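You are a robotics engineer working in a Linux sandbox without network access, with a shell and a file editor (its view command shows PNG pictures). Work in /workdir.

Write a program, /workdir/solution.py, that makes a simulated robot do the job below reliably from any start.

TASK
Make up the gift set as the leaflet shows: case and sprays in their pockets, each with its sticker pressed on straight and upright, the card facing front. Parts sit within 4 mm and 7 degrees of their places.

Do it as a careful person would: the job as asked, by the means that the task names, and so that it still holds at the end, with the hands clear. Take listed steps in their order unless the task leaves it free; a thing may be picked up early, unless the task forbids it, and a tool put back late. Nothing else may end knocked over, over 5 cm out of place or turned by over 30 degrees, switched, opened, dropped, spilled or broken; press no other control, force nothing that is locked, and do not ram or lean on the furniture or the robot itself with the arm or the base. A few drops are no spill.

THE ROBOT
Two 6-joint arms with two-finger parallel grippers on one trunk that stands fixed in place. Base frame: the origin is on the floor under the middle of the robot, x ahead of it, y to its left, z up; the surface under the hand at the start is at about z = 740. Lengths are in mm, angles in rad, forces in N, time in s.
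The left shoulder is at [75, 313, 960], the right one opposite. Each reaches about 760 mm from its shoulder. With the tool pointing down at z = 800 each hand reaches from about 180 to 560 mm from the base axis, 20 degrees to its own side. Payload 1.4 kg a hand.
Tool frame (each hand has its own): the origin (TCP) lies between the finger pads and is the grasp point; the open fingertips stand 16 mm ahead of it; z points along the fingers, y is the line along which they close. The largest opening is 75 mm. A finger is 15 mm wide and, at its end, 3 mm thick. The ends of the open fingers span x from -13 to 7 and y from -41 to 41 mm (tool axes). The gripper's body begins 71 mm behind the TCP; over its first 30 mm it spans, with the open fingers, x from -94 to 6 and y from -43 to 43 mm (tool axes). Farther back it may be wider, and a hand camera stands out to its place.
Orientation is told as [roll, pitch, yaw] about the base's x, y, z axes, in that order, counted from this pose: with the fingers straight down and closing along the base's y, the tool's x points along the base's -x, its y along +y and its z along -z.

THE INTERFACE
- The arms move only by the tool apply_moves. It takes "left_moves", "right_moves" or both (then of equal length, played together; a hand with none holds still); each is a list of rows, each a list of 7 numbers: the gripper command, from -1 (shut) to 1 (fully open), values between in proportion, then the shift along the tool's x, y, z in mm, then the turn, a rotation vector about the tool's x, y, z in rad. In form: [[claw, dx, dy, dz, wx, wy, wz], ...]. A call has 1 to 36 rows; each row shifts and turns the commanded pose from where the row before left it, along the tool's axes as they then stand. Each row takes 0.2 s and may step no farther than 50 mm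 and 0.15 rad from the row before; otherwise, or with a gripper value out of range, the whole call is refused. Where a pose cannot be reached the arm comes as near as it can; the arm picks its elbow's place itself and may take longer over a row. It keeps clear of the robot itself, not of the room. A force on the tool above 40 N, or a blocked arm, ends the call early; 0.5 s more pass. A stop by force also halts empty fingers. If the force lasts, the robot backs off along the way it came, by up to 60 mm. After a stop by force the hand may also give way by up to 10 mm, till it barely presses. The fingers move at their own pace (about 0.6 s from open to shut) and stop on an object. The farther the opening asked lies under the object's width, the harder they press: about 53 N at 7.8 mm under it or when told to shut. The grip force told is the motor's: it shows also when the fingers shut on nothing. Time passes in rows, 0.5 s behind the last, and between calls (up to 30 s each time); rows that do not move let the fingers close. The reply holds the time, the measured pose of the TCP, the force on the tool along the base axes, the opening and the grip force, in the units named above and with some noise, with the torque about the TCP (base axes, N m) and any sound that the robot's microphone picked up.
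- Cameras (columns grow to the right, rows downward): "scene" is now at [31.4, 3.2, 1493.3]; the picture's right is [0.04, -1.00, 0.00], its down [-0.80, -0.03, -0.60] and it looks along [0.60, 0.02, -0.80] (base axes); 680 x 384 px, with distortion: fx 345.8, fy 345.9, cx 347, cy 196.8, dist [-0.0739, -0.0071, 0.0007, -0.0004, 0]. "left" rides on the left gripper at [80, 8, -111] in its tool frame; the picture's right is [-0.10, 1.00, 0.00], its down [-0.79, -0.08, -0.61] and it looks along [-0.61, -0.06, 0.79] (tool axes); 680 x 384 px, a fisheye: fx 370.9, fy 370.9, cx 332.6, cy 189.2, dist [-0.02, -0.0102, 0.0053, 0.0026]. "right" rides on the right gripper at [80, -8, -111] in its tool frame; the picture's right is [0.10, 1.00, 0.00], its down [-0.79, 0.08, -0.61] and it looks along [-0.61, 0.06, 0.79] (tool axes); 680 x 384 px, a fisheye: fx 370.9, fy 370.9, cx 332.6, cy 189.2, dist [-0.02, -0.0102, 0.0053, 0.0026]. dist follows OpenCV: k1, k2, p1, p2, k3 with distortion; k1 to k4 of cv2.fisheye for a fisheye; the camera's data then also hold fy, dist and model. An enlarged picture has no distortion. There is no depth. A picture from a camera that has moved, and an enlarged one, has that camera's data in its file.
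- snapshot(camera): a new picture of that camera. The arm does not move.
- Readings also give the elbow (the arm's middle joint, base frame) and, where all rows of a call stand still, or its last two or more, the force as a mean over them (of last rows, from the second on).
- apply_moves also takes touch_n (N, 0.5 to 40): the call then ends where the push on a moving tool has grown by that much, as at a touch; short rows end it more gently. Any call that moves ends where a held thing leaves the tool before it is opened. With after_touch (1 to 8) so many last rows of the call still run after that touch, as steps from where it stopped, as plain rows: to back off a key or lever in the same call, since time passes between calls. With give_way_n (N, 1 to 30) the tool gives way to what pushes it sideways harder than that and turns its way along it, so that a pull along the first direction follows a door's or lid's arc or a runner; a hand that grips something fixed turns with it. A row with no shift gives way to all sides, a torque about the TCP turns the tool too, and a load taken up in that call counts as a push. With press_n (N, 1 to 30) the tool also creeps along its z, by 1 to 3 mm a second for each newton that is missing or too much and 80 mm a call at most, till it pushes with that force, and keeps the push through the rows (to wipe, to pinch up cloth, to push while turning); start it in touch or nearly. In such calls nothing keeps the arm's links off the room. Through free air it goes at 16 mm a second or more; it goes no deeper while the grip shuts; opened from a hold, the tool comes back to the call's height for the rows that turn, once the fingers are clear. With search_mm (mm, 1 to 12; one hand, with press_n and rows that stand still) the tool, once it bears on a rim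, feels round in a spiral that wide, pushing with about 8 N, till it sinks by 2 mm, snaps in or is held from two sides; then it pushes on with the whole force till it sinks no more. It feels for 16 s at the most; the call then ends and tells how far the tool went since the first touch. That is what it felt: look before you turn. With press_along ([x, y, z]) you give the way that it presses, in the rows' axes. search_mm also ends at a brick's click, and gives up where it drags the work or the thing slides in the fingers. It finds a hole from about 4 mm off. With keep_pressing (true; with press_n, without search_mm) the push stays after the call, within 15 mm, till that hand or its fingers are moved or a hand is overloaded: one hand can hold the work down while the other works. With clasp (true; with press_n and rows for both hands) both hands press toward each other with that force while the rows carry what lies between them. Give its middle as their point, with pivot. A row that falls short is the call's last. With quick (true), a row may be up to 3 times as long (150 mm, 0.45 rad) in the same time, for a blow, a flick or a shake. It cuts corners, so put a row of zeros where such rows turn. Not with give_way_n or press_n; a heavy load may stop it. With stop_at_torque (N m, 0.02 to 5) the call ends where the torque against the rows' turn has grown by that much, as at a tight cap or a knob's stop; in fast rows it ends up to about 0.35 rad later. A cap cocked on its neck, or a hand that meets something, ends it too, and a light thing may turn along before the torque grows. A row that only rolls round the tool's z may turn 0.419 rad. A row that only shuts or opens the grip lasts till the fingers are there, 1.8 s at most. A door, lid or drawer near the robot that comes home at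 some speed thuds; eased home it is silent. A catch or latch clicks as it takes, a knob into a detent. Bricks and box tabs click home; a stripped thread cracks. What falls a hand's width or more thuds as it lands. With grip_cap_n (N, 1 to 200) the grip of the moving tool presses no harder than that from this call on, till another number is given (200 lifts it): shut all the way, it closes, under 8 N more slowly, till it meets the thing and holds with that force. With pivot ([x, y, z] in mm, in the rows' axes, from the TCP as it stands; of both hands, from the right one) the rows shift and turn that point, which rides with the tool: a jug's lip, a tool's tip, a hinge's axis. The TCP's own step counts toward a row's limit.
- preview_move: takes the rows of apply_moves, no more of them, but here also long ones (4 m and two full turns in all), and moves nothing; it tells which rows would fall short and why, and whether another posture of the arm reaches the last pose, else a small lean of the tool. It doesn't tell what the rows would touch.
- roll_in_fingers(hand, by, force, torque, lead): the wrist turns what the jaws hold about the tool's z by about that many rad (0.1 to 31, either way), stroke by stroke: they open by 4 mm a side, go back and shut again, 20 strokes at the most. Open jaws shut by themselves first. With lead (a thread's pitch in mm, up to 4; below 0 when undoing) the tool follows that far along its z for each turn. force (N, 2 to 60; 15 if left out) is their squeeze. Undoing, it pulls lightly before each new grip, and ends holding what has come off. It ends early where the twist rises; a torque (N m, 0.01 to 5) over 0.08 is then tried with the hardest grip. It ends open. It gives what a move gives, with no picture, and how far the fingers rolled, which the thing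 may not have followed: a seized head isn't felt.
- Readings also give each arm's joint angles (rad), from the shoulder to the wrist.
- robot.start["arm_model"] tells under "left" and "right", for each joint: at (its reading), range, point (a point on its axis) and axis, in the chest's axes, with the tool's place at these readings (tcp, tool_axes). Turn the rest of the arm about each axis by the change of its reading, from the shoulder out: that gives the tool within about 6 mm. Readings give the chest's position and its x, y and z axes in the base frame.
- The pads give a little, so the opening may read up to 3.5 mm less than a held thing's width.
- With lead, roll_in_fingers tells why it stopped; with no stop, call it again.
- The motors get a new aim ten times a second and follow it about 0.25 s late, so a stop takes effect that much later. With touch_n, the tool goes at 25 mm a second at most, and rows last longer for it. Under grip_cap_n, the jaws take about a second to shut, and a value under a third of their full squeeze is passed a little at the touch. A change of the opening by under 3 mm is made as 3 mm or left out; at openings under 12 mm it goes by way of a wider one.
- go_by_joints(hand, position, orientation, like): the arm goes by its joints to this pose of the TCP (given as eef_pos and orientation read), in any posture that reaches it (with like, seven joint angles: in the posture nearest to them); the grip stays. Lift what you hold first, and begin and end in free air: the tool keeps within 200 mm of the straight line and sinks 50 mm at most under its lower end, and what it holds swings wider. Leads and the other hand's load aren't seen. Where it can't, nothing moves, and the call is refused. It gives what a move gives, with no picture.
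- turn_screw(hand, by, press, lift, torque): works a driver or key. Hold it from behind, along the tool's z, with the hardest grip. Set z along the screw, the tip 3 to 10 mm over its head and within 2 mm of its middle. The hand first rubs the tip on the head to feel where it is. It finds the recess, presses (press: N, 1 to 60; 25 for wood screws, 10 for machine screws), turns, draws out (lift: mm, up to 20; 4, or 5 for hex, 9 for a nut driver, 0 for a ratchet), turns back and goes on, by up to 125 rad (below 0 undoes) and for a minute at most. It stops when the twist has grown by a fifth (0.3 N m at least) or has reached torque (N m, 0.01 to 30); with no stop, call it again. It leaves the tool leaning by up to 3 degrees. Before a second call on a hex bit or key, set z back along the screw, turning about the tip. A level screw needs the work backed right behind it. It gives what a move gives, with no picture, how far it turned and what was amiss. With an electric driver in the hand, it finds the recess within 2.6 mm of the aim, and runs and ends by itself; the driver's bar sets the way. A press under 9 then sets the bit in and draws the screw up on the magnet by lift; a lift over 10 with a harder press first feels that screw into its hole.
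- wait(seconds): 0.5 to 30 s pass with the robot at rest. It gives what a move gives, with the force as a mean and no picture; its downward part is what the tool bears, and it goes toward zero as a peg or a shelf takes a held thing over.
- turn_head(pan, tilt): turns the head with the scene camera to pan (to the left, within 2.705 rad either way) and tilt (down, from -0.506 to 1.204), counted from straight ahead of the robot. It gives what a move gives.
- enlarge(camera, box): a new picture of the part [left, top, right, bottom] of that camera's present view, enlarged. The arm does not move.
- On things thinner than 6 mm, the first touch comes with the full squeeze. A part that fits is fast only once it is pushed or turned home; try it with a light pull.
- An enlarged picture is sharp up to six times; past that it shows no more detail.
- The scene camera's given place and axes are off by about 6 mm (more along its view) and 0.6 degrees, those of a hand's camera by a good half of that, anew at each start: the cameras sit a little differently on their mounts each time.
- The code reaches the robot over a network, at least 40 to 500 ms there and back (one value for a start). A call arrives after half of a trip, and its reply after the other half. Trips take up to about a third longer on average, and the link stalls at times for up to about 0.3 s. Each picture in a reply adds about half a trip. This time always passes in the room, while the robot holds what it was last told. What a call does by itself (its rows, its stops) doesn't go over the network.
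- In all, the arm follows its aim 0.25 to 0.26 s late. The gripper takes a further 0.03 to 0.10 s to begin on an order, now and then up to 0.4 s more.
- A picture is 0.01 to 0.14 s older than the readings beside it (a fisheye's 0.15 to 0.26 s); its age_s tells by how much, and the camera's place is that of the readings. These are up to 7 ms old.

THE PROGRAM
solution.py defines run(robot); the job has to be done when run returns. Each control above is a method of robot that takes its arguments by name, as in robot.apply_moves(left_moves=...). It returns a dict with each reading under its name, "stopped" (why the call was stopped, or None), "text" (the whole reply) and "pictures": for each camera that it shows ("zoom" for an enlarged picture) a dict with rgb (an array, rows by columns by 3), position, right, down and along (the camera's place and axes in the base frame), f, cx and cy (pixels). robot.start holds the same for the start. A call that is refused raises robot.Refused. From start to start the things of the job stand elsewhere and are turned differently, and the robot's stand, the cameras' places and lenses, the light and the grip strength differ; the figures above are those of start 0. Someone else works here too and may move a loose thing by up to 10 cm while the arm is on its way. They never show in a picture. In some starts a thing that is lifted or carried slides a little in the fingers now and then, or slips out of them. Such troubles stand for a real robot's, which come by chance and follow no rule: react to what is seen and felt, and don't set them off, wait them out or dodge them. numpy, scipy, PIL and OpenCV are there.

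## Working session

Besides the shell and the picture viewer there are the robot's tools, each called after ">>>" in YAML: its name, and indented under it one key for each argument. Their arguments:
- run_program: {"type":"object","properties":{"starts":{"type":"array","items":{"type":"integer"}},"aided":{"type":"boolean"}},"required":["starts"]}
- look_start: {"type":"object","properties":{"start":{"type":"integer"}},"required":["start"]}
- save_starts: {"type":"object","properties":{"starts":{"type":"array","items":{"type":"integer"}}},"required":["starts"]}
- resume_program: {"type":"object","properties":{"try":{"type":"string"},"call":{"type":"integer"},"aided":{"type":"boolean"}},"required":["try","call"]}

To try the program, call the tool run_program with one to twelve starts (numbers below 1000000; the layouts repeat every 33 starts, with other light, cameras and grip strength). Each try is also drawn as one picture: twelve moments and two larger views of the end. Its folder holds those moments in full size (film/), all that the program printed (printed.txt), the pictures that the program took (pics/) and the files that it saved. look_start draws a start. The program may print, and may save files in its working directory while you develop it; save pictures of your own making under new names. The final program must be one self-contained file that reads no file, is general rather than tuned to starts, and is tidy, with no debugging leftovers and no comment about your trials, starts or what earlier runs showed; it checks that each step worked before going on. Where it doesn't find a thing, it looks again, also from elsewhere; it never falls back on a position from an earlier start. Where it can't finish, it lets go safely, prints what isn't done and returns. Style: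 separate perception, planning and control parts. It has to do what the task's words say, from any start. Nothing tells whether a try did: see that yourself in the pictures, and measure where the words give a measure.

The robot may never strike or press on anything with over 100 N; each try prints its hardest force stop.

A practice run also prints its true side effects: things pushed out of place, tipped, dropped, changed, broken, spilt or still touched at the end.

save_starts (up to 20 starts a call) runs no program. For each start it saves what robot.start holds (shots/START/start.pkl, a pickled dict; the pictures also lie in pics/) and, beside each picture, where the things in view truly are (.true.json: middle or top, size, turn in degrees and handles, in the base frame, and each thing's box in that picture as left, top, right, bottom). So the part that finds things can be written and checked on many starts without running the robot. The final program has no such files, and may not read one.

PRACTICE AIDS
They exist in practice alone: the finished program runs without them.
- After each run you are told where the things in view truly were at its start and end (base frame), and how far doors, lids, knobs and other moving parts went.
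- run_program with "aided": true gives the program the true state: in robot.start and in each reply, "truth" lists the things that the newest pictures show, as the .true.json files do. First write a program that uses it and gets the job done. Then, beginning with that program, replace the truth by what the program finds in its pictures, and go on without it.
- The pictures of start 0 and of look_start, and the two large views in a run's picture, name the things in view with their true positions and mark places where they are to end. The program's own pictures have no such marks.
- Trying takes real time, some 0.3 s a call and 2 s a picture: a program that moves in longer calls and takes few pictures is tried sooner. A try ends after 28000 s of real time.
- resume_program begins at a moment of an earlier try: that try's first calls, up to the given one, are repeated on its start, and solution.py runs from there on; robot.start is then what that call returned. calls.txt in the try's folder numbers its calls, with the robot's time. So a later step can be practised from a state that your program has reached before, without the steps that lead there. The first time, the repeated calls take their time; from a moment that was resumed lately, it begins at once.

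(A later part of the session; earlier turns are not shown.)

```bash
cd /workdir; cat src/70_job.py
```

```text
# ---------------------------------------------------------------------------
# Control: the two hands at work
# ---------------------------------------------------------------------------

def attempt(action, recovery, tries):
    """Does something, and after a trouble recovers and does it again."""
    for left in reversed(range(tries)):
        try:
            return action()
        except Trouble:
            if not left:
                raise
            recovery()


class Workplace:
    """The arms, the cameras and the scene, with the moves that all steps use."""

    def __init__(self, robot):
        self.left, self.right = Arm(robot, "left"), Arm(robot, "right")
        self.cameras = {arm: HandCamera(robot, arm) for arm in (self.left, self.right)}
        self.head = HeadCamera(robot)
        self.scene = Scene(self.head)

    def prepare(self):
        """Clears the view, finds the things and calibrates both hands on the box."""
        for arm, camera in self.cameras.items():
            arm.go_by_joints(arm.chain.solve(rest_pose(arm)))
            arm.grip(FULL_OPENING)
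            if not camera.find_mount():
                arm.swing(shifted(rest_pose(arm), [60, -60 * arm.sign, -30]))
                camera.find_mount()
        self.find_box()
        for part in PARTS:
            self.scene.search_part(part, self.head)
        for sticker in STICKERS:
            self.scene.search_sticker(sticker, self.head)
        self.scene.search_card(self.head)
        for arm in self.cameras:
            self.calibrate(arm)
            self.rest(arm)

    def find_box(self):
        """Looks for the box, with the head turned another way each time it is not seen."""
        for pan, tilt in [(0.0, 0.95), (0.3, 0.85), (-0.3, 0.85), (0.0, 1.1)]:
            self.head.turn(pan, tilt)
            if self.scene.find_box():
                return
        raise Trouble("the gift box was not found")

    def calibrate(self, arm):
        """Lets a hand's camera see the box from several sides."""
        sightings = 0
        for pose in sighting_poses(self.scene, arm):
            self.travel(arm, pose)
            sightings += self.sight_box(arm)
            if sightings == 3:
                break
        if not sightings:
            raise Trouble(f"the {arm.side} hand's camera does not see the gift box")

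    def sight_box(self, arm, *in_the_way):
        """Sets a hand's calibration right by a picture of the box. Returns whether it could."""
        view = self.look(self.cameras[arm], self.scene.box_outline(), 10)
        return self.scene.sight_box(self.cameras[arm], view, *in_the_way)

    def watch_from_side(self, y=0.0):
        """Places the right hand so that its camera sees what the left one does over the box."""
        if self.right.miss(watching_pose(self.scene, y), (5, 5, 5)) > 5:
            self.travel(self.right, watching_pose(self.scene, y))
            self.right.grip(FULL_OPENING)
            self.sight_box(self.right)
            self.sight_box(self.right)

    def look(self, camera, points, margin=15.0):
        """A picture in which the hands and the parts that are in the way are marked."""
        view = camera.look(points, margin)
        self.scene.hide_nearer(view, np.mean(points, 0))
        for arm in self.cameras:
            if self.cameras[arm] is not camera:
                for body in hand_bodies(arm.gap):
                    view.hide(transform(arm.pose, body))
        return view

    def side_view(self, points, margin=15.0):
        return self.look(self.cameras[self.right], points, margin)

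    def survey(self):
        """Clears the head's view and sets its camera right by the box."""
        for arm in self.cameras:
            self.rest(arm)
        if not self.scene.align_head():
            self.find_box()

    def other(self, arm):
        return self.right if arm is self.left else self.left

    def travel(self, arm, goal, but=None, load=np.empty((0, 3)), speed=25.0):
        """Swings an arm to a pose on a clear way."""
        obstacles = Obstacles(self.scene, but).with_hand(self.other(arm).pose, self.other(arm).gap)
        for pose in plan_route(arm, goal, obstacles, load):
            arm.swing(pose, speed)

    def rest(self, arm):
        if norm(arm.pose[:3, 3] - rest_pose(arm)[:3, 3]) > 30:
            self.travel(arm, rest_pose(arm))

    def back_off(self, arm, distance=45.0):
        """Draws a hand back along its fingers."""
        arm.move(arm.pose @ make_pose([0, 0, -distance]))

    def draw_back(self):
        """Draws both hands away from the work."""
        for arm in (self.right, self.left):
            if norm(arm.pose[:3, 3] - rest_pose(arm)[:3, 3]) > 30:
                self.back_off(arm, 30)

    def search(self, search, what, viewpoints):
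        """Runs a search with the head's camera, and then with a hand's from several places."""
        for arm in self.cameras:
            self.rest(arm)
        if search(self.head):
            return
        for x, y in viewpoints:
            arm = self.left if y >= 0 else self.right
            middle = transform(self.scene.box, [x, y, 0])
            self.rest(self.other(arm))
            self.travel(arm, hand_pose([min(middle[0] - 40, 450), middle[1], 930], 0, 15))
            if search(self.cameras[arm], middle + cuboid((-130, -130, 0), (130, 130, 0))):
                return
        raise Trouble(f"the {what} was not found")


# ---------------------------------------------------------------------------
# Control: the steps of the leaflet
# ---------------------------------------------------------------------------

class PartStep:
    """Puts a part into its pocket with the left hand."""

    def __init__(self, workplace, part):
        self.workplace, self.part = workplace, part
        self.scene, self.arm = workplace.scene, workplace.left
        self.camera = workplace.cameras[self.arm]
        self.aim = f"the {part.name} in its pocket"
        self.held = self.origin = None

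    @property
    def place(self):
        return self.scene.places[self.part.name]

    def do(self):
        trouble = Trouble(f"the {self.part.name} does not go into its pocket")
        for _ in range(8):
            if self.part.name not in self.scene.places:
                self.workplace.search(partial(self.scene.search_part, self.part), self.part.name,
                                      [(0, 280), (0, 0), (0, 420), (-150, 200)])
            if self.scene.is_seated(self.part):
                return
            try:
                self.workplace.watch_from_side(self.part.pocket)
                transfer = self.approach()
                self.pick(transfer)
                self.put(transfer.goal)
                self.check(transfer)
            except Trouble as error:
                trouble = error
                self.recover()
        if not self.scene.is_seated(self.part):
            raise trouble

    def is_done(self):
        return self.scene.confirm_seated(self.part)

    def give_up(self):
        if self.held is not None:
            self.recover()

    def refit(self):
        """Looks at the lying part again. Returns whether it is where it was thought to be."""
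        before = self.place
        views = [self.camera.look(self.scene.outline(self.part), 12)]
        if self.scene.over_box(before):
            views.append(self.workplace.side_view(self.scene.outline(self.part)))
        if not self.scene.accept(self.part, self.scene.fit_part(self.part, views, before)):
            area = before[:3, 3] + cuboid((-150, -150, 0), (150, 150, 0))
            if not self.scene.search_part(self.part, self.camera, area):
                raise Trouble(f"the {self.part.name} is no longer where it was")
        twist = difference(self.place, before)
        return norm(twist[:3]) < 12 and norm(twist[3:]) < rad(8)

    def approach(self):
        """Brings the open fingers around the part, following it if it is moved. Returns the plan."""
        for _ in range(4):
            transfer = plan_transfer(self.arm, self.scene, self.part)
            self.workplace.travel(self.arm, self.place @ transfer.grasp @ HOVER)
            self.arm.grip(transfer.opening)
            if not self.refit():
                continue
            self.arm.move(self.place @ transfer.grasp @ CLOSE_BY)
            if self.refit():
                self.arm.move(self.place @ transfer.grasp, 8.0)
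                self.arm.settle(self.place @ transfer.grasp, (2.5, 2.0, 1.5), 4)
                if self.arm.miss(self.place @ transfer.grasp, (4.0, 3.0, 3.0)) < 1.5:
                    return transfer
            self.workplace.back_off(self.arm)
        raise Trouble(f"the fingers do not get around the {self.part.name}")

    def is_gripped(self):
        return abs(self.arm.gap - self.part.size[1] + 1) < 4

    def pick(self, transfer):
        """Shuts the fingers on the part and lifts it."""
        self.arm.grip(0)
        if not self.is_gripped():
            raise Trouble(f"the fingers missed the {self.part.name}")
        self.origin = self.arm.pose
        self.held = inverse(transfer.grasp)
        self.held[[0, 2], 3] = (inverse(self.arm.pose) @ self.place)[[0, 2], 3]
        del self.scene.places[self.part.name]
        self.arm.move(shifted(self.arm.pose, [0, 0, 40]), 8.0)
        self.look_at_load()

    def look_at_load(self, with_box=False):
        """Finds how the part sits in the fingers now, and, over the box, how the hand stands."""
        outline = self.scene.outline(self.part, self.arm.pose @ self.held)
        views = [self.camera.look(outline, 45 if with_box else 15)]
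        if with_box:
            sighted = self.scene.sight_box(self.camera, views[0], outline)
            if not (sighted or self.workplace.sight_box(self.workplace.right)):
                raise Trouble("the gift box is no longer where it was")
            views.append(self.workplace.side_view(outline))
        for shift, turn in [(3.0, 4.0), (10.0, 15.0)]:
            freedom = freedom_of((shift, 0.7, shift), (0.7, turn, 0.7), self.arm.pose[:3, :3])
            fit = fit_outline(views, self.part.pieces, self.arm.pose @ self.held, freedom)
            if trusted(fit, 0.5) and self.is_gripped():
                self.held = inverse(self.arm.pose) @ fit.pose
                return
        raise Trouble(f"the {self.part.name} is not seen in the fingers")

    def tool_for(self, goal, height):
        """The tool's pose with the part so high above a goal."""
        return shifted(goal, [0, 0, height]) @ inverse(self.held)

    def put(self, goal):
        """Sets the part down, and lets go once it is all the way down."""
        in_box = self.scene.ground(goal[:3, 3]) == BOX_Z
        rim = self.part.depth if in_box else 0.0
        load = transform(self.held, part_points(self.part))
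        self.workplace.travel(self.arm, self.tool_for(goal, rim + 28), self.part, load, 18.0)
        for _ in range(4):
            self.look_at_load(in_box)
            self.arm.move(self.tool_for(goal, rim + 8), 8.0)
            self.look_at_load(in_box)
            if in_box:
                self.arm.move(self.tool_for(goal, rim + 4), 5.0)
                self.arm.settle(self.tool_for(goal, rim + 4), (1.0, 1.0, 3.0))
            self.arm.move(self.tool_for(goal, -4), 4.0)
            if self.arm.pose[2, 3] - self.tool_for(goal, 0)[2, 3] < 3.5:
                self.scene.places[self.part.name] = goal
                self.let_go()
                return
            self.arm.move(self.tool_for(goal, rim + 20), 8.0)
        raise Trouble(f"the {self.part.name} does not go down")

    def let_go(self):
        self.arm.grip(self.part.size[1] + 12)
        self.held = None
        self.workplace.back_off(self.arm, 30)

    def check(self, transfer):
        """Looks at the part where it was put."""
        self.arm.move(transfer.goal @ transfer.grasp @ HOVER)
        self.arm.grip(FULL_OPENING)
        if self.scene.is_seated(self.part):
            self.workplace.sight_box(self.arm)
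        self.refit()
        if self.part is CASE and self.scene.is_seated(CASE):
            self.scene.orient_case(self.workplace.side_view(self.scene.outline(CASE)))

    def recover(self):
        """Takes a part that is still held back to where it came from, frees the hand and looks around."""
        with suppress(Trouble):
            self.workplace.back_off(self.workplace.right, 50)
        if self.held is not None and self.is_gripped():
            load = transform(self.held, part_points(self.part))
            self.arm.move(shifted(self.arm.pose, [0, 0, 20]))
            self.workplace.travel(self.arm, shifted(self.origin, [0, 0, 40]), self.part, load, 18.0)
            self.arm.move(self.origin, 5.0)
        self.let_go()
        self.scene.places.pop(self.part.name, None)
        self.workplace.survey()
```

```bash
cd /workdir; cat src/75_sticker.py src/78_card.py src/90_run.py
```

```text
class StickerStep:
    """Peels a sticker and lays it on its part with the right hand, pins it with the left, and presses it on."""

    def __init__(self, workplace, sticker):
        self.workplace, self.sticker, self.scene = workplace, sticker, workplace.scene
        self.arm, self.helper = workplace.right, workplace.left
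        self.aim = f"the {sticker.name} on the {sticker.part.name}"
        self.length = sticker.size[0]
        self.held = self.goal = self.pin = None

    def do(self):
        attempt(self.fetch, self.workplace.draw_back, 4)
        attempt(self.line_up, self.lift, 3)
        attempt(self.release, self.unpin, 2)
        attempt(self.press, self.workplace.draw_back, 2)
        self.workplace.survey()
        if not self.is_done():
            raise Trouble(f"the {self.sticker.name} is not straight on the {self.sticker.part.name}")

    def is_done(self):
        if not self.scene.confirm_seated(self.sticker.part):
            return False
        corners = transform(self.scene.sticker_place(self.sticker), self.sticker.pieces[0].corners)
        off = self.scene.fit_laid_sticker(self.sticker, [self.workplace.head.look(corners, 20)])
        return off is not None and norm(off[:2]) < 4 and abs(off[5]) < rad(7)

    def give_up(self):
        if self.held is not None:
            self.arm.grip(12)
        self.workplace.draw_back()

    def fetch(self):
        """Peels the sticker, unless it is in the fingers already, and brings it to its part."""
        self.workplace.survey()
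        self.plan()
        search = partial(self.scene.search_sticker, self.sticker)
        if self.held is None:
            self.workplace.search(search, self.sticker.name, [(30, -260), (30, -360)])
        if self.held is None or search(self.workplace.head):
            self.peel()
        self.bring()

    def plan(self):
        """Finds the sticker's place on its part, and how the left hand can pin it there."""
        part = self.sticker.part
        if not self.scene.confirm_seated(part):
            raise Trouble(f"the {part.name} is not in its pocket")
        self.goal = self.scene.sticker_place(self.sticker)
        held = inverse(pinch_pose(X * (BITE - self.length / 2), 0.0))
        obstacles = Obstacles(self.scene, part).with_hand(self.goal @ laying_pose(self.sticker, held), 10)
        self.pin = plan_press(self.helper, [self.pinning_spot()], obstacles)[1]
        if self.pin is None:
            raise Trouble(f"the left hand does not reach the {part.name}")

    def hovering(self, height):
        """The tool's pose with the sticker's far end so high above its place."""
        return self.goal @ offered_pose(self.sticker, height) @ inverse(self.held)

    def pinning_spot(self):
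        return transform(self.goal, pinning_spot(self.sticker))

    def peel(self):
        """Pinches the end that stands out over the peel block, and lifts the sticker off."""
        place, camera = self.scene.places[self.sticker.name], self.workplace.cameras[self.arm]
        path = [place @ pose for pose in peeling_path(self.sticker)]
        self.workplace.travel(self.arm, shifted(path[0], [-45, 0, 25]))
        self.arm.grip(20)
        for pose in (shifted(path[0], [-22, 0, 2]), shifted(path[0], [-8, 0, 0]), path[0]):
            view = camera.look(transform(place, self.sticker.pieces[0].corners), 15)
            if not camera.fit_landmark(view, self.sticker.pieces, place):
                raise Trouble(f"the {self.sticker.name} is no longer where it was")
            self.arm.move(pose, 7.0)
        self.arm.settle(path[0], (1.5, 1.5, 1.5), 4)
        self.arm.grip(0)
        tip = transform(inverse(place) @ self.arm.pose, Z * TIP)
        self.held = inverse(pinch_pose([*tip[:2], 0], 0.0))
        self.arm.move(path[-1], 4.0, by_way_of=path[1:-1])

    def bring(self):
        """Holds the sticker above its place, with the left hand's camera on it."""
        load = transform(self.held, self.sticker.pieces[0].corners)
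        self.workplace.travel(self.arm, self.hovering(30), load=load, speed=20.0)
        sighted = self.workplace.sight_box(self.arm)
        self.workplace.travel(self.helper, shifted(self.pin, self.pinning_spot() - X * 12) @ make_pose([-8, 0, -80]))
        self.helper.grip(0)
        if not (self.workplace.sight_box(self.helper) or sighted):
            raise Trouble("the gift box is no longer where it was")
        self.look_at_load()

    def views(self, pose):
        """Pictures of the sticker by the head and by the left hand."""
        cameras = [self.workplace.head, self.workplace.cameras[self.helper]]
        return [self.workplace.look(camera, transform(pose, self.sticker.pieces[0].corners)) for camera in cameras]

    def fit(self, views, pose, hinge):
        """The sticker's pose in some pictures. It may slope otherwise about a hinge."""
        for spread in (1.0, 3.0):
            freedom = [*freedom_of((2 * spread, 2 * spread, 1), (1, 0, 3 * spread), pose[:3, :3]),
                       turn_about(pose[:3, 1] * rad(3 * spread), hinge, pose[:3, 3])]
            fit = fit_outline(views, self.sticker.pieces, pose, freedom, 1.0)
            if trusted(fit, 0.5):
                return fit.pose
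        raise Trouble(f"the {self.sticker.name} is not seen in the fingers")

    def look_at_load(self):
        """Finds how the sticker stands in the fingers."""
        pose = self.arm.pose @ self.held
        self.held = inverse(self.arm.pose) @ self.fit(self.views(pose), pose, transform(self.arm.pose, Z * TIP))

    def misalignment(self):
        """By how much the resting sticker is off its place. Its part may have shifted under the touch."""
        resting = offered_pose(self.sticker, 0, LAID_SLOPE)
        views = self.views(self.goal @ resting)
        found = self.fit(views, self.goal @ resting, transform(self.goal, X * self.length / 2))
        views[0].hide(transform(found, 1.08 * self.sticker.pieces[0].corners))
        self.scene.refit_seated(self.sticker.part, views[0])
        self.goal = self.scene.sticker_place(self.sticker)
        return difference(found, self.goal @ resting) * [1, 1, 0, 0, 0, 1]

    def line_up(self):
        """Rests the sticker's far end on its part, and slides it right there."""
        for height in (12, 4):
            self.arm.move(self.hovering(height), 6.0)
            self.look_at_load()
        aim = self.goal @ laying_pose(self.sticker, self.held)
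        self.arm.move(aim, 3.0)
        for tolerance in (1.0, 1.2, 1.4, 1.7, 2.0, 2.5):
            self.arm.settle(aim, (0.7, 0.7, 1.5), 4)
            off = self.misalignment()
            if norm(off[:2]) < tolerance and abs(off[5]) < rad(2 * tolerance):
                return
            here = make_pose([*self.arm.pose[:2, 3], aim[2, 3]], self.arm.pose[:3, :3])
            aim = displaced(shifted(here, -off[:3]), -turn_about(off[3:], self.goal[:3, 3], here[:3, 3]))
        raise Trouble(f"the {self.sticker.name} does not come to its place")

    def lift(self):
        self.arm.move(shifted(self.arm.pose, Z * 15), 3.0)

    def dab(self, arm, tool, point):
        """Presses on a point, and stays there. Returns whether the fingers met it."""
        height = max(arm.pose[2, 3], tool[2, 3] + point[2] + 7)
        way = [make_pose([*pose[:2, 3], height], tool[:3, :3]) for pose in (arm.pose, shifted(tool, point))]
        arm.push(shifted(tool, point - Z), -Z * PRESSING_FORCE, way)
        return arm.miss(shifted(tool, point), (7.0, 7.0, 5.0), 4.0) < 1

    def release(self):
        """Pins the sticker's far end down and draws the right fingers off it."""
        spot = self.pinning_spot()
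        self.helper.move(shifted(self.pin, spot + Z * 12), 10.0)
        self.helper.settle(shifted(self.pin, spot + Z * 12), (2.0, 2.0, 4.0), 3)
        self.dab(self.helper, self.pin, spot)
        self.arm.grip(6)
        tip = transform(inverse(self.goal) @ self.arm.pose, Z * TIP)
        self.arm.move(self.goal @ pinch_pose(tip + [-30, 0, 2]), 3.0)
        clear = self.goal @ pinch_pose(tip + [-42, -45, 12])
        self.arm.move(self.scene.box @ pinch_pose([-80, -230, 100], rad(45)), 20.0, by_way_of=[clear])
        self.held = None
        self.unpin()

    def unpin(self):
        self.helper.move(shifted(self.helper.pose, Z * 25), 7.0)

    def press(self):
        """Presses the sticker on all over, with the hand that can do it more upright."""
        spots = transform(self.goal, pressing_spots(self.sticker))
        plans = {arm: plan_press(arm, spots[[0, 1, -2, -1]], Obstacles(self.scene, self.sticker.part))
                 for arm in (self.helper, self.arm)}
        arm = min(plans, key=lambda arm: plans[arm][0])
        tool = plans[arm][1]
        if tool is None:
            raise Trouble(f"no hand reaches all over the {self.sticker.name}")
        self.workplace.rest(self.workplace.other(arm))
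        self.workplace.travel(arm, shifted(tool, spots[0] + Z * 45))
        self.workplace.sight_box(arm)
        arm.grip(0)
        arm.move(shifted(tool, spots[0] + Z * 8))
        missed = sum(not (self.dab(arm, tool, spot) or self.dab(arm, tool, spot)) for spot in spots)
        arm.move(shifted(arm.pose, Z * 30), 8.0)
        if missed > 1:
            raise Trouble(f"the {self.sticker.name} is not pressed on all over")
class CardStep:
    """Takes the card out of its stand with the left hand, changes the grip, and sets it into the slot of the box."""

    def __init__(self, workplace):
        self.workplace, self.scene, self.arm = workplace, workplace.scene, workplace.left
        self.camera = workplace.cameras[self.arm]
        self.onlookers = [workplace.head, workplace.cameras[workplace.right]]
        self.aim = "the card in its slot"
        self.regrip = self.place = self.held = None
        self.reserve = self.tilt = self.slant = 0

    def do(self):
        attempt(self.fetch, self.withdraw, 4)
        attempt(self.change_grip, self.lift, 2)
        attempt(self.insert, self.lift, 8)
        grasp = inverse(self.held)
        self.let_go()
        self.scene.card = self.scene.slot()
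        self.straighten(grasp)
        self.workplace.rest(self.arm)
        if not self.is_done():
            raise Trouble("the card does not sit in its slot")

    def is_done(self):
        with suppress(Trouble):
            return abs(self.lean([self.workplace.head])) < CARD_LEAN
        return False

    def give_up(self):
        if self.held is None:
            self.withdraw()
            return
        for action in (self.lift, self.stand, self.let_go):
            with suppress(Trouble):
                action()

    def fetch(self):
        """Gets the card out of its stand and into the fingers, with a firmer push each time it stays in."""
        self.workplace.survey()
        self.workplace.search(self.scene.search_card, "card", [(30, 290), (30, 200)])
        self.regrip = plan_regrip(self.arm, self.scene)
        self.workplace.watch_from_side()
        self.approach()
        for push in (1.5, 1.8, 2.1, 2.5, 2.9, 3.4):
            self.draw_out(push)
            foot = self.slide_clear()
            if foot > 1.5:
                return self.take_up(foot)
        raise Trouble("the card does not come out of its stand")

    def stand_view(self):
        return self.workplace.look(self.workplace.head, transform(self.scene.card, CARD_PIECES[0].corners), 25)

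    def fork_pose(self, shift=(0, 0, 0)):
        return shifted(upright(self.place) @ fork_grasp(self.tilt), shift)

    def open_wide(self):
        self.arm.grip(fork_opening(self.tilt) + 24)

    def approach(self):
        """Brings the open fingers over the card's upper edge."""
        self.place = self.scene.card
        self.tilt = plan_tilt(self.arm, self.place, self.reserve)
        self.workplace.travel(self.arm, self.fork_pose(ABOVE_CARD))
        self.open_wide()
        self.refit()
        self.tilt = plan_tilt(self.arm, self.place, self.reserve)
        self.arm.move(self.fork_pose(AT_CARD_TOP), 6.0)
        self.refit()

    def withdraw(self):
        """Takes the fingers off the card the way they came, and keeps more reach in reserve for the next time."""
        self.held = None
        self.reserve += 7
        self.open_wide()
        if self.place is not None and self.arm.miss(self.fork_pose(), (60, 60, 60), 30) < 1:
            self.arm.move(self.fork_pose(ABOVE_CARD), 6.0, by_way_of=[self.fork_pose(AT_CARD_TOP)])

    def refit(self):
        view = self.workplace.look(self.camera, transform(self.place, CARD_TOP), 30)
        self.place = self.scene.refit_card(view, self.place)

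    def draw_out(self, push):
        """The stand is too far away to hold the fingers square to the card, and a squeeze would jam it
        in there. So they stay a little open, and a light push forward (N) wedges the card between them.
        As it comes free, it steps onto the top of its stand and stays upright between the fingers."""
        self.open_wide()
        self.arm.move(self.fork_pose(), 6.0)
        self.arm.settle(self.fork_pose(), (2.0, 5.0, 2.5), 4)
        if self.arm.miss(self.fork_pose(), (4.0, 8.0, 9.0), 3.0) > 1:
            raise Trouble("the fingers do not get around the card")
        self.arm.grip(fork_opening(self.tilt), 10.0)
        lead = self.arm.lead_for(X * push, self.arm.joints, transform(self.place, Z * 8))
        with suppress(Trouble):
            self.arm.move(self.fork_pose(), 4.0, lead)
            self.arm.move(self.fork_pose(Z * CARD_LIFT), 10.0, lead)

    def slide_clear(self):
        """Slides a card that stands at the very edge of the slot a little farther.
        Returns how far behind the slot it stands."""
        for _ in range(4):
            foot = self.scene.card_foot(self.stand_view())
            if not 1.5 < foot < 5.0:
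                break
            self.arm.move(shifted(self.arm.pose, X * (7.0 - foot)), 2.0)
        return foot

    def take_up(self, foot):
        """Leans the card towards the robot till it lies in the fingers' plane, and pinches it."""
        tool = upright(self.place) @ leaning_card(foot, self.tilt - 4) @ card_grasp()
        self.arm.move(tool, 4.0, by_way_of=[shifted(self.arm.pose, -X * 14)])
        if self.scene.card_is_in_stand(self.stand_view()):
            raise Trouble("the card has slid back into its stand")
        self.pinch()
        self.held, self.scene.card = inverse(card_grasp()), None
        self.arm.move(shifted(tool, [-45, 0, 35]), 6.0, by_way_of=[shifted(tool, [-8, 0, 25])])
        self.look_at_load([self.workplace.head], 3.0)

    def pinch(self):
        """Shuts the fingers lightly, so that the card can settle between them, and then firmly."""
        with suppress(Trouble):
            self.arm.grip(0, 12.0)
        if self.arm.gap > 6:
            raise Trouble("the fingers do not close on the card")
        self.arm.grip(0)

    def look_at_load(self, cameras, doubt=1.0):
        """Finds how the card hangs in the fingers."""
        pose, tip = self.arm.pose @ self.held, transform(self.arm.pose, Z * TIP)
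        views = [self.workplace.look(camera, transform(pose, CARD_PIECES[0].corners), 20) for camera in cameras]
        for spread, least_support in [(doubt, 0.85), (3 * doubt, 0.6)]:
            across = 1.8 * spread if len(views) > 1 else 2.5
            freedom = [*freedom_of((across, 2 * spread, 2 * spread), (0, 0, min(spread, 2)), pose[:3, :3]),
                       turn_about(pose[:3, 0] * rad(spread), tip, pose[:3, 3]),
                       turn_about(pose[:3, 1] * rad(min(spread, 2)), tip, pose[:3, 3])]
            fit = fit_outline(views, CARD_PIECES, pose, freedom)
            if trusted(fit, least_support):
                self.held = inverse(self.arm.pose) @ fit.pose
                return
        raise Trouble("the card is not seen in the fingers")

    def carry(self, tool):
        self.workplace.travel(self.arm, tool, load=transform(self.held, card_points()), speed=15.0)

    def stand(self):
        """Stands the card on its lower edge at the stopover."""
        tool = self.regrip.stopover @ inverse(self.held)
        self.carry(shifted(tool, Z * 30))
        self.arm.move(tool, 5.0)

    def change_grip(self):
        """Lets the standing card loose between the fingers, and slides them to where they hold it for its slot."""
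        self.stand()
        self.arm.grip(13)
        tool = self.regrip.stopover @ self.regrip.grasp
        self.arm.move(tool, 6.0)
        self.pinch()
        self.held = inverse(self.arm.pose) @ self.regrip.stopover
        self.arm.move(shifted(tool, Z * 40), 8.0)
        self.look_at_load([self.workplace.head], 3.0)

    def tool_for(self, height):
        """The tool's pose with the card's lower edge so high above the top of the box."""
        return entering_card(self.scene, self.slant, height) @ inverse(self.held)

    def choose_slant(self):
        self.slant = plan_slant(self.arm, self.scene, inverse(self.held))[1]

    def insert(self):
        """Lowers the card into its slot under the eyes of the head and the right hand."""
        card = transform(self.arm.pose @ self.held, CARD_PIECES[0].corners)
        if not (self.workplace.sight_box(self.workplace.right, card) or self.scene.find_box()):
            raise Trouble("the gift box is no longer where it was")
        self.choose_slant()
        self.carry(self.tool_for(30))
        self.look_at_load(self.onlookers)
        self.choose_slant()
        for height in (14, 6):
            self.arm.move(self.tool_for(height), 5.0)
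            self.look_at_load(self.onlookers)
        self.arm.settle(self.tool_for(4), (1.0, 1.0, 2.0), 6)
        for depth in (10, min(SLOT_DEPTH, SLOT_PLAY / rad(self.slant + 0.1))):
            self.arm.move(self.tool_for(-depth - 2), 2.5)
            if self.arm.pose[2, 3] - self.tool_for(-depth)[2, 3] > 5:
                raise Trouble("the card does not go into its slot")

    def lift(self):
        self.arm.move(shifted(self.arm.pose, [-8, 0, 30]), 3.0, by_way_of=[shifted(self.arm.pose, [-1.5, 0, 15])])

    def let_go(self):
        self.arm.grip(44)
        self.held = None
        self.arm.move(shifted(self.arm.pose, [-5, 0, CARD_BITE + 8]), 6.0)

    def lean(self, cameras):
        corners = transform(self.scene.slot(), CARD_PIECES[0].corners)
        lean = self.scene.card_lean([self.workplace.look(camera, corners, 20) for camera in cameras])
        if lean is None:
            raise Trouble("the card is not seen in its slot")
        return lean

    def straighten(self, grasp):
        """The card has so much play in its slot that it may lean too far. Then a finger eases it upright."""
        for _ in range(4):
            lean = self.lean(self.onlookers)
            if abs(lean) < CARD_LEAN - 1:
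                return
            tool, way = nudging_pose(self.scene, lean, self.slant, grasp), -np.sign(lean)
            self.arm.move(tool, 5.0)
            self.arm.grip(22)
            for _ in range(8):
                tool[0, 3] = self.arm.pose[0, 3] + way * (1.0 + 1.5 * abs(lean))
                self.arm.move(tool, 1.5)
                lean = self.lean(self.onlookers)
                if way * lean > -0.3:
                    break
            self.arm.grip(44)
            self.arm.move(shifted(tool, [-8, 0, 32]), 6.0)
# ---------------------------------------------------------------------------
# The job
# ---------------------------------------------------------------------------

def carry_out(step):
    """Does a step. If that fails, for whatever reason, says why and frees the hands."""
    try:
        step.do()
    except Exception as error:
        print(f"Gave up on '{step.aim}': {error}.")
        with suppress(Trouble):
            step.give_up()


def run(robot):
    """Does the steps in the leaflet's order, then looks the set over and says what is not done."""
    workplace = Workplace(robot)
    steps = [*(PartStep(workplace, part) for part in PARTS),
             *(StickerStep(workplace, sticker) for sticker in STICKERS),
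             CardStep(workplace)]
    try:
        workplace.prepare()
        for step in steps:
            carry_out(step)
        workplace.survey()
        steps = [step for step in steps if not step.is_done()]
    except Exception as error:
        print(f"Stopped: {error}.")
    for step in steps:
        print(f"Not done: {step.aim}.")
    if not steps:
        print("The gift set is made up.")
```

```bash
cd /workdir; cat src/20_models.py src/35_things.py src/45_scene.py
```

```text
# ---------------------------------------------------------------------------
# What is known beforehand: the shapes of the gripper and of the things (mm)
# ---------------------------------------------------------------------------

FULL_OPENING = 75.0
TIP = 16.0
# Cross sections of a finger in the tool frame: z, x from, x to, thickness.
FINGER = [(16.0, -4.7, 5.0, 1.4), (11.8, -10.3, 7.8, 1.6), (-14.8, -29.1, 7.9, 6.3),
          (-50.3, -63.8, 8.6, 20.5), (-72.0, -94.0, 8.6, 23.0)]

# The heights of the table, the mat on it, the top of the box and the stickers on their peel block.
TABLE_Z = 740.0
MAT_Z = 748.0
BOX_Z = 772.0
LINER_Z = 814.3

# The frame of the box: origin in the middle of its top, x to the back, y to the left.
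BOX_SIZE = (158.0, 236.0)
POCKET_X = -12.0
SLOT_X = 63.0
SLOT_DEPTH, SLOT_PLAY = 19.0, 1.4
# The lean in its slot (degrees) at which the middle of the card comes to be 4 mm off its place.
CARD_LEAN = 4.2
MAT_MIDDLE, MAT_SIZE = (45.0, 0.0), (290.0, 780.0)

# The frame of the card: origin in the middle of its lower edge, x through it, z up.
CARD_WIDTH, CARD_HEIGHT, CARD_THICKNESS = 160.0, 122.0, 1.5
CARD_TOP = np.array([[0, -CARD_WIDTH / 2, CARD_HEIGHT], [0, CARD_WIDTH / 2, CARD_HEIGHT]])

# The card's stand is a bar: the heights of its slot's floor and of its top, and its width behind the slot.
BAR_FLOOR_Z, BAR_TOP_Z, BAR_BACK = 750.0, 766.0, 10.0


def finger_sections(gap, side):
    """The corners of a finger's cross sections in the tool frame, from its tip back."""
    return [np.array([[x, side * (gap / 2 + y), z] for x in (back, front) for y in (0, thickness)])
            for z, back, front, thickness in FINGER]


def gripper_bodies(gap):
    """The gripper as convex bodies in the tool frame."""
    bodies = [cuboid((-94, -41, -90), (9, 41, -66))]
    for side in (-1, 1):
        sections = finger_sections(gap, side)
        bodies += [np.vstack(sections[:3]), np.vstack(sections[2:])]
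    return bodies


def hand_bodies(gap):
    """The gripper with the wrist behind it and the camera on its stick."""
    return gripper_bodies(gap) + [cuboid((-65, -38, -215), (30, 38, -90)), cuboid((30, -18, -135), (102, 18, -98))]
# ---------------------------------------------------------------------------
# Perception: how the things look (colours are balanced on the box's white top)
# ---------------------------------------------------------------------------

def redness(colours):
    return np.log((colours[..., 0] + 10) / (colours[..., 1] + 10))


def blueness(colours):
    return np.log((colours[..., 2] + 10) / (colours[..., 1] + 10))


def coolness(colours):
    return blueness(colours) - redness(colours)


def brightness(colours):
    return np.log(colours.mean(-1) + 10)


def yellow(colours):
    return ramp(-blueness(colours), 0.4, 0.6) * ramp(redness(colours), 0.4, 0.33) * ramp(redness(colours), -0.05, 0.05)


def pink(colours):
    return ramp(redness(colours), 0.06, 0.36) * ramp(blueness(colours), -0.08, 0.0)


def blue(colours):
    return ramp(coolness(colours), 0.2, 0.5) * ramp(redness(colours), -0.06, -0.12)


def green(colours):
    return ramp(-redness(colours), 0.15, 0.35) * ramp(-blueness(colours), 0.0, 0.1)


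def orange(colours):
    return ramp(redness(colours), 0.25, 0.37) * ramp(-blueness(colours), 0.3, 0.5)


def navy(colours):
    return ramp(blueness(colours), 0.11, 0.2) * ramp(redness(colours), -0.1, -0.05) * ramp(redness(colours), 0.2, 0.1)


def edge_of(colour, step=0.3):
    """A test for edges with more of a colour inside than outside."""
    return lambda inside, outside: ramp(colour(inside) - colour(outside), step / 4, step)


def box_rim(inside, outside):
    return (ramp(inside[..., 2] / (outside[..., 2] + 5), 1.25, 1.6) * ramp(coolness(inside), -0.5, -0.35)
            * (0.55 + 0.45 * ramp(coolness(inside) - coolness(outside), 0.05, 0.2)))


def box_slot(inside, outside):
    return 0.5 * ramp(outside[..., 2] / (inside[..., 2] + 5), 1.0, 1.15) * ramp(coolness(inside), -0.45, -0.3)


def clear_plastic(inside, outside):
    lighter = ramp(brightness(inside) - brightness(outside), 0.02, 0.15)
    cooler = ramp(coolness(inside) - coolness(outside), 0.005, 0.045) * ramp(coolness(inside), 0.0, 0.03)
    return np.maximum(lighter, 0.8 * cooler)


def tinted_plastic(colour):
    tint = edge_of(colour, 0.12)
    return lambda inside, outside: np.maximum(tint(inside, outside), 0.7 * clear_plastic(inside, outside))


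def darker_than_white(inside, outside):
    return ramp(brightness(outside) - brightness(inside), 0.1, 0.4) * ramp(blueness(inside), -0.05, 0.05)


def darker_inside(inside, outside):
    return ramp(outside.sum(-1) / (inside.sum(-1) + 10), 1.15, 1.5)


def slab(length, width, radius, layers):
    """Corners of a rounded body; each layer is a height and how far it is drawn in."""
    return np.vstack([at_height(rounded_rectangle(length - 2 * inset, width - 2 * inset, radius - inset), z)
                      for z, inset in layers])


def along_x(points):
    return points[:, [2, 0, 1]]


def rod(diameter, begin, end):
    return along_x(slab(diameter, diameter, diameter / 2, [(begin, 0), (end, 0)]))


def spray_pieces(colour):
    """A spray's clear bottle, its coloured collar and its cap."""
    body = np.vstack([slab(33.8, 33.8, 8.6, [(-50.2, 1.3), (-49.8, 0.4), (-49, 0), (8.1, 0)]),
                      slab(22.8, 22.8, 11.4, [(15.9, 0)])])
    cap = slab(21, 21, 10.5, [(28.8, 0), (49.7, 0), (51, 1.3)])
    return [Piece(along_x(body), clear_plastic, True), Piece(rod(24.1, 15, 28.8), edge_of(colour), True),
            Piece(along_x(cap), tinted_plastic(colour), True)]


def sticker_pieces(length, width, test):
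    """The printed field inside a sticker's white border."""
    return [Piece(at_height(rounded_rectangle(length - 2.4, width - 2.4, 3), 0), test)]


BOX_PIECES = [Piece(at_height(rounded_rectangle(154, 232), 0), box_rim),
              Piece(at_height(rounded_rectangle(4, 163) + [62.5, 0], -1), box_slot)]
CASE_PIECES = [Piece(slab(112.2, 56, 8.2, [(-11.7, 2.2), (-9.5, 0), (10.4, 0), (11.7, 1.2)]), edge_of(yellow))]
CARD_PIECES = [Piece(cuboid((-0.5, -CARD_WIDTH / 2, 0), (0.5, CARD_WIDTH / 2, CARD_HEIGHT)), edge_of(yellow))]

Part = namedtuple("Part", "name colour pieces size balance pocket depth extras")
Part.__doc__ = """A part with its size, the x of its centre of weight, the y and depth of its pocket
and the corners of what sticks out of it. Its frame has the origin in its middle and x along it."""

Sticker = namedtuple("Sticker", "name colour pieces size part middle")
Sticker.__doc__ = """A sticker, the part it goes on and the x of its middle there."""

KEY_RING = [((14, -33, -3), (38, -10, 3))]
CASE = Part("yellow case", yellow, CASE_PIECES, (112.0, 56.0, 22.0), 0.0, 0.0, 9.0, [])
BLUE_SPRAY = Part("blue spray", blue, spray_pieces(blue), (102.0, 34.0, 34.0), -15.0, -82.0, 12.0, KEY_RING)
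PINK_SPRAY = Part("pink spray", pink, spray_pieces(pink), (102.0, 34.0, 34.0), -15.0, 82.0, 12.0, KEY_RING)
PARTS = [CASE, BLUE_SPRAY, PINK_SPRAY]
STICKERS = [Sticker("green sticker", green, sticker_pieces(46, 24, edge_of(green)), (46.0, 24.0), PINK_SPRAY, -21.0),
            Sticker("navy sticker", navy, sticker_pieces(72, 42, darker_than_white), (72.0, 42.0), CASE, 0.0),
            Sticker("orange sticker", orange, sticker_pieces(46, 24, edge_of(orange)), (46.0, 24.0), BLUE_SPRAY, -21.0)]


def part_blocks(part):
    """The room that a part takes, as pairs of opposite corners."""
    half = np.array(part.size) / 2
    return [(-half, half), *part.extras]
# ---------------------------------------------------------------------------
# Perception: finding the things
# ---------------------------------------------------------------------------

WORK_LOW, WORK_HIGH = np.array([240.0, -560.0]), np.array([710.0, 620.0])
WORK_AREA = cuboid((330, -480, MAT_Z), (690, 520, MAT_Z))
MAP_STEP = 2.0


def best_match(view, feature, z, inner, outer, yaws):
    """Seen from above at height z: where a feature stands out most in a rectangle against
    a frame around it. Returns that pose and by how much it stands out."""
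    grid = lattice(*(np.arange(low, high, MAP_STEP) for low, high in zip(WORK_LOW, WORK_HIGH)), [z])[:, :, 0]
    pixels = view.project(grid)
    seen = view.shows(pixels)
    values = feature(view.colours(pixels))
    values = np.where(seen, values, np.median(values[seen]) if seen.any() else 0).astype(np.float32)
    span = np.arange(-int(norm(outer) / 2 / MAP_STEP), int(norm(outer) / 2 / MAP_STEP) + 1) * MAP_STEP
    offsets = lattice(span, span, [0])[:, :, 0, :2]
    best = (np.eye(4), -np.inf)
    for yaw in rad(yaws):
        local = 2 * np.abs(offsets @ rotation(Z * yaw)[:2, :2])
        inside = np.all(local <= inner, -1)
        frame = np.all(local <= outer, -1) & np.any(local > (np.array(inner) + outer) / 2, -1)
        scores = cv2.filter2D(values, -1, (inside / inside.sum() - frame / frame.sum()).astype(np.float32))
        place = np.unravel_index(np.argmax(scores), scores.shape)
        if scores[place] > best[1]:
            best = (flat_pose(grid[place], yaw), float(scores[place]))
    return best


class Scene:
    """Where the things are, as last seen."""

    def __init__(self, head):
        self.head = head
        self.box = None
        self.card = None
        self.places = {}

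    def pocket(self, part):
        """The pose of a part that sits in its pocket."""
        return self.box @ make_pose([POCKET_X, part.pocket, part.size[2] / 2 - part.depth])

    def slot(self):
        """The pose of the card in its slot."""
        return self.box @ make_pose([SLOT_X, 0, -SLOT_DEPTH])

    def is_seated(self, part):
        """Whether a part was in its pocket, the right way round, when it was last seen."""
        if part.name not in self.places:
            return False
        twist = difference(self.places[part.name], self.pocket(part))
        return bool(np.all(np.abs(twist) < [3.0, 2.5, 3.0, rad(7), rad(3), rad(3)]))

    def covers(self, middle, size, point, margin=0.0):
        """Whether a rectangle, given in the box's frame, lies under a point."""
        return bool(np.all(np.abs(transform(inverse(self.box), point)[:2] - middle) < np.array(size) / 2 + margin))

    def ground(self, point):
        """The height of what lies under a point."""
        if self.covers((0, 0), BOX_SIZE, point):
            return BOX_Z
        return MAT_Z if self.covers(MAT_MIDDLE, MAT_SIZE, point) else TABLE_Z

    def box_outline(self):
        return transform(self.box, BOX_PIECES[0].corners)

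    def outline(self, part, pose=None):
        """The corners of the block around a part, where it lies or at another pose."""
        return transform(self.places[part.name] if pose is None else pose, cuboid(*part_blocks(part)[0]))

    def find_box(self):
        """Finds the box with the head's camera, and sets that camera right by it."""
        wide = self.head.look(WORK_AREA, 0)
        guess, contrast = best_match(wide, lambda colours: np.log(colours[..., 2] + 10), BOX_Z,
                                     (150, 228), (210, 290), np.arange(-40, 41, 5))
        view = self.head.look(transform(guess, BOX_PIECES[0].corners), 25)
        self.hide_card(view)
        fit = fit_outline([view], BOX_PIECES, guess, freedom_of((8, 8, 8), (0.7, 0.7, 3)))
        if contrast < 0.25 or not trusted(fit, 0.7):
            return False
        seated = [part for part in PARTS if self.is_seated(part)]
        before, self.box = self.box, flat_pose([*fit.pose[:2, 3], BOX_Z], yaw_of(fit.pose))
        for part in seated:
            self.places[part.name] = self.box @ inverse(before) @ self.places[part.name]
        view.pose = self.head.pose = self.box @ inverse(fit.pose) @ self.head.pose
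        self.head.balance(view, self.box)
        return True

    def align_head(self):
        """Sets the head's camera right by the box, which is taken to be where it was."""
        view = self.head.look(self.box_outline(), 25)
        self.hide_card(view)
        for part in PARTS:
            if part.name in self.places:
                view.hide(self.outline(part))
        fit = fit_outline([view], BOX_PIECES, self.box, freedom_of((2, 2, 0.3), (0.05, 0.05, 0.7)))
        if trusted(fit, 0.7):
            self.head.pose = self.box @ inverse(fit.pose) @ self.head.pose
        return trusted(fit, 0.7)

    def sight_box(self, camera, view, *in_the_way):
        """Sets a hand's calibration right by the box in one of its pictures."""
        hidden = list(view.hidden)
        for body in [*in_the_way, *(self.outline(part) for part in PARTS if part.name in self.places)]:
            view.hide(body)
        found = camera.fit_landmark(view, BOX_PIECES, self.box)
        if found:
            camera.balance(view, self.box)
        view.hidden = hidden
        return found

    def hide_card(self, view):
        if self.card is not None:
            view.hide(transform(self.card, cuboid((-10, -CARD_WIDTH / 2, 0), (10, CARD_WIDTH / 2, CARD_HEIGHT))))

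    def over_box(self, pose):
        return self.covers((0, 0), BOX_SIZE, pose[:3, 3], 25)

    def hide_nearer(self, view, point):
        """Marks the parts that lie between the camera and a point as being in the way."""
        for part in PARTS:
            if part.name in self.places:
                if norm(self.places[part.name][:2, 3] - view.eye[:2]) < norm(point[:2] - view.eye[:2]) - 25:
                    view.hide(self.outline(part))

    def fit_part(self, part, views, pose, shift=5.0, turn=5.0):
        """Fits a lying part. On the box it may lie at any height and askew."""
        if self.over_box(pose):
            return fit_outline(views, part.pieces, pose, freedom_of((shift, shift, 4), (2, 4, turn)), floor=BOX_Z + 1)
        return fit_outline(views, part.pieces, pose, freedom_of((shift, shift, 2), (1, 1.5, turn)))

    def confirm_seated(self, part):
        """Looks with the head's camera whether a part sits in its pocket, and where exactly."""
        pocket = self.pocket(part)
        view = self.head.look(self.outline(part, pocket), 20)
        fit = fit_outline([view], part.pieces, pocket, freedom_of((2, 1.5, 0.3), (0.5, 0.3, 1.5)), floor=BOX_Z + 1)
        return self.accept(part, fit) and self.is_seated(part)

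    def refit_seated(self, part, view):
        """Follows a part as it shifts in its pocket."""
        freedom = freedom_of((1, 1.5, 0), (0, 0, 1))
        self.accept(part, fit_outline([view], part.pieces, self.places[part.name], freedom, floor=BOX_Z + 1))

    def orient_case(self, view):
        """Tells the case's ends apart in a view of its right side. The dark seam under its lid is
        broken by the latch in the middle of that side, and by two hinges on the other."""
        def seam(places):
            wall = lattice(places, [-CASE.size[1] / 2], np.arange(-1, 9, 0.25))[:, 0]
            shades = brightness(view.colours(view.project(transform(self.places[CASE.name], wall))))
            return np.median((np.minimum(shades[:, :-12], shades[:, 12:]) - shades[:, 6:-6]).max(1))

        if seam([-4, -2, 0, 2, 4]) > 0.12 + 1.5 * seam([-32, -28, -24, 24, 28, 32]):
            self.places[CASE.name] = self.places[CASE.name] @ flat_pose([0, 0, 0], np.pi)

    def guess_part(self, part, view):
        """Poses to try for a part, from its colour in a picture."""
        lift, z = part.size[2] / 2, MAT_Z
        for _ in range(2):
            if part is CASE:
                pose, contrast = best_match(view, yellow, z + lift, (108, 52), (140, 84), np.arange(-90, 90, 10))
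            else:
                pose, contrast = best_match(view, part.colour, z + lift, (16, 16), (56, 56), [0])
            z = self.ground(pose[:3, 3])
        if contrast < 0.3:
            return []
        if part is CASE:
            return [pose]
        return [flat_pose(pose[:3, 3], yaw) @ make_pose([-23, 0, 0]) for yaw in rad(np.arange(0, 360, 24))]

    def search_part(self, part, camera, area=WORK_AREA):
        """Searches an area for a part. Returns whether it was found."""
        self.places.pop(part.name, None)
        wide = camera.look(area, 0)
        guesses = self.guess_part(part, wide)
        if not guesses:
            return False
        view = camera.look(np.vstack([self.outline(part, guess) for guess in guesses]), 15)
        fit = max((self.fit_part(part, [view], guess, 5.0, 10.0) for guess in guesses), key=lambda fit: fit.support)
        return self.accept(part, self.fit_part(part, [view], self.levelled(part, fit.pose), 3.0, 3.0))

    def levelled(self, part, pose):
        """The pose of a part that lies flat at this place, unless it is on the box."""
        if self.over_box(pose):
            return pose
        middle = transform(pose, [part.balance, 0, 0])
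        return flat_pose([*pose[:2, 3], self.ground(middle) + part.size[2] / 2], yaw_of(pose))

    def accept(self, thing, fit):
        """Notes a thing's fitted pose if it can be trusted. Returns whether it can."""
        if trusted(fit):
            self.places[thing.name] = fit.pose
        return trusted(fit)

    def search_sticker(self, sticker, camera, area=WORK_AREA):
        """Searches an area for a sticker on the peel block. Returns whether it was found."""
        inner = np.array(sticker.size) - 4
        guess, contrast = best_match(camera.look(area, 0), sticker.colour, LINER_Z, inner, inner + 24, [-15, 0, 15])
        if contrast < 0.2:
            return False
        view = camera.look(transform(guess, sticker.pieces[0].corners), 25)
        fit = fit_outline([view], sticker.pieces, guess, freedom_of((4, 4, 0.3), (0.2, 0.2, 8)), 1.0)
        return self.accept(sticker, fit)

    def sticker_place(self, sticker):
        """The pose of a sticker that is on its part."""
        part = self.places[sticker.part.name]
        return upright(part) @ make_pose([sticker.middle, 0, sticker.part.size[2] / 2])

    def fit_laid_sticker(self, sticker, views):
        """By how much a sticker on its part is off its place, or None if it is not seen there."""
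        place = self.sticker_place(sticker)
        for spread in (1.0, 3.0):
            freedom = freedom_of((3 * spread, 3 * spread, 0.5), (0.5, 1, 4 * spread))
            fit = fit_outline(views, sticker.pieces, place, freedom, 1.0)
            if trusted(fit, 0.5):
                return difference(fit.pose, place) * [1, 1, 0, 0, 0, 1]
        return None

    def fit_standing_card(self, view, pose, freedom):
        view.hide(transform(upright(pose), cuboid((-14, -95, -4), (14, 95, 20))))
        return fit_outline([view], CARD_PIECES, pose, freedom)

    def search_card(self, camera, area=WORK_AREA):
        """Searches an area for the card in its stand. Returns whether it was found."""
        wide = camera.look(area + [0, 0, 50], 0)
        for part in PARTS:
            if part.name in self.places:
                wide.hide(self.outline(part))
        border_z = BAR_FLOOR_Z + CARD_HEIGHT - 6
        guess, contrast = best_match(wide, yellow, border_z, (8, 150), (36, 190), np.arange(-20, 21, 4))
        if contrast < 0.2:
            return False
        guess[2, 3] = BAR_FLOOR_Z
        view = camera.look(transform(guess, CARD_PIECES[0].corners), 20)
        fit = self.fit_standing_card(view, guess, freedom_of((6, 6, 0.3), (0.2, 3, 2)))
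        if trusted(fit):
            self.card = fit.pose
        return trusted(fit)

    def refit_card(self, view, pose):
        """The standing card's pose as a hand's camera sees it."""
        fit = self.fit_standing_card(view, pose, freedom_of((4, 4, 3), (1, 1.5, 1.5)))
        return fit.pose if trusted(fit) else pose

    def card_foot(self, view):
        """How far behind the slot of its stand the card bears on the bar: where its yellow border begins,
        or at the bar's back edge if its top is bare. 0 if the card's border is down in the slot."""
        steps = np.arange(-8, 26, 0.25)
        top = lattice(steps, np.arange(-55, 56, 5), [BAR_TOP_Z - BAR_FLOOR_Z])[:, :, 0]
        colours = view.colours(view.project(transform(upright(self.card), top)))
        border = yellow(colours) > 0.5
        shown = border.sum(0) >= 12
        if shown.mean() > 0.6:
            return min(float(np.median(steps[border.argmax(0)][shown])), BAR_BACK)
        wood, behind = np.median(coolness(colours[steps < -4])), coolness(colours[np.abs(steps - 6) < 2])
        return BAR_BACK if np.mean(np.abs(behind - wood) < 0.13) > 0.8 else 0.0

    def card_is_in_stand(self, view):
        foot = self.card_foot(view)
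        fit = self.fit_standing_card(view, self.card, freedom_of((1, 2, 0.5), (1, 5, 1)))
        return foot < 1 and trusted(fit) and fit.pose[2, 2] > np.cos(rad(10))

    def card_lean(self, views):
        """By how many degrees the card leans away from the robot in its slot, or None if it is not seen in there."""
        fit = fit_outline(views, CARD_PIECES, self.slot(), freedom_of((1, 1, 4), (1.5, 3, 0.5)), floor=BOX_Z + 1)
        off = difference(fit.pose, self.slot())
        if trusted(fit, 0.7) and off[2] < 3.5 and np.all(np.abs(off) < [4, 4, 6, *rad([3, 7, 3])]):
            return float(np.degrees(off[4]))
        return None
```

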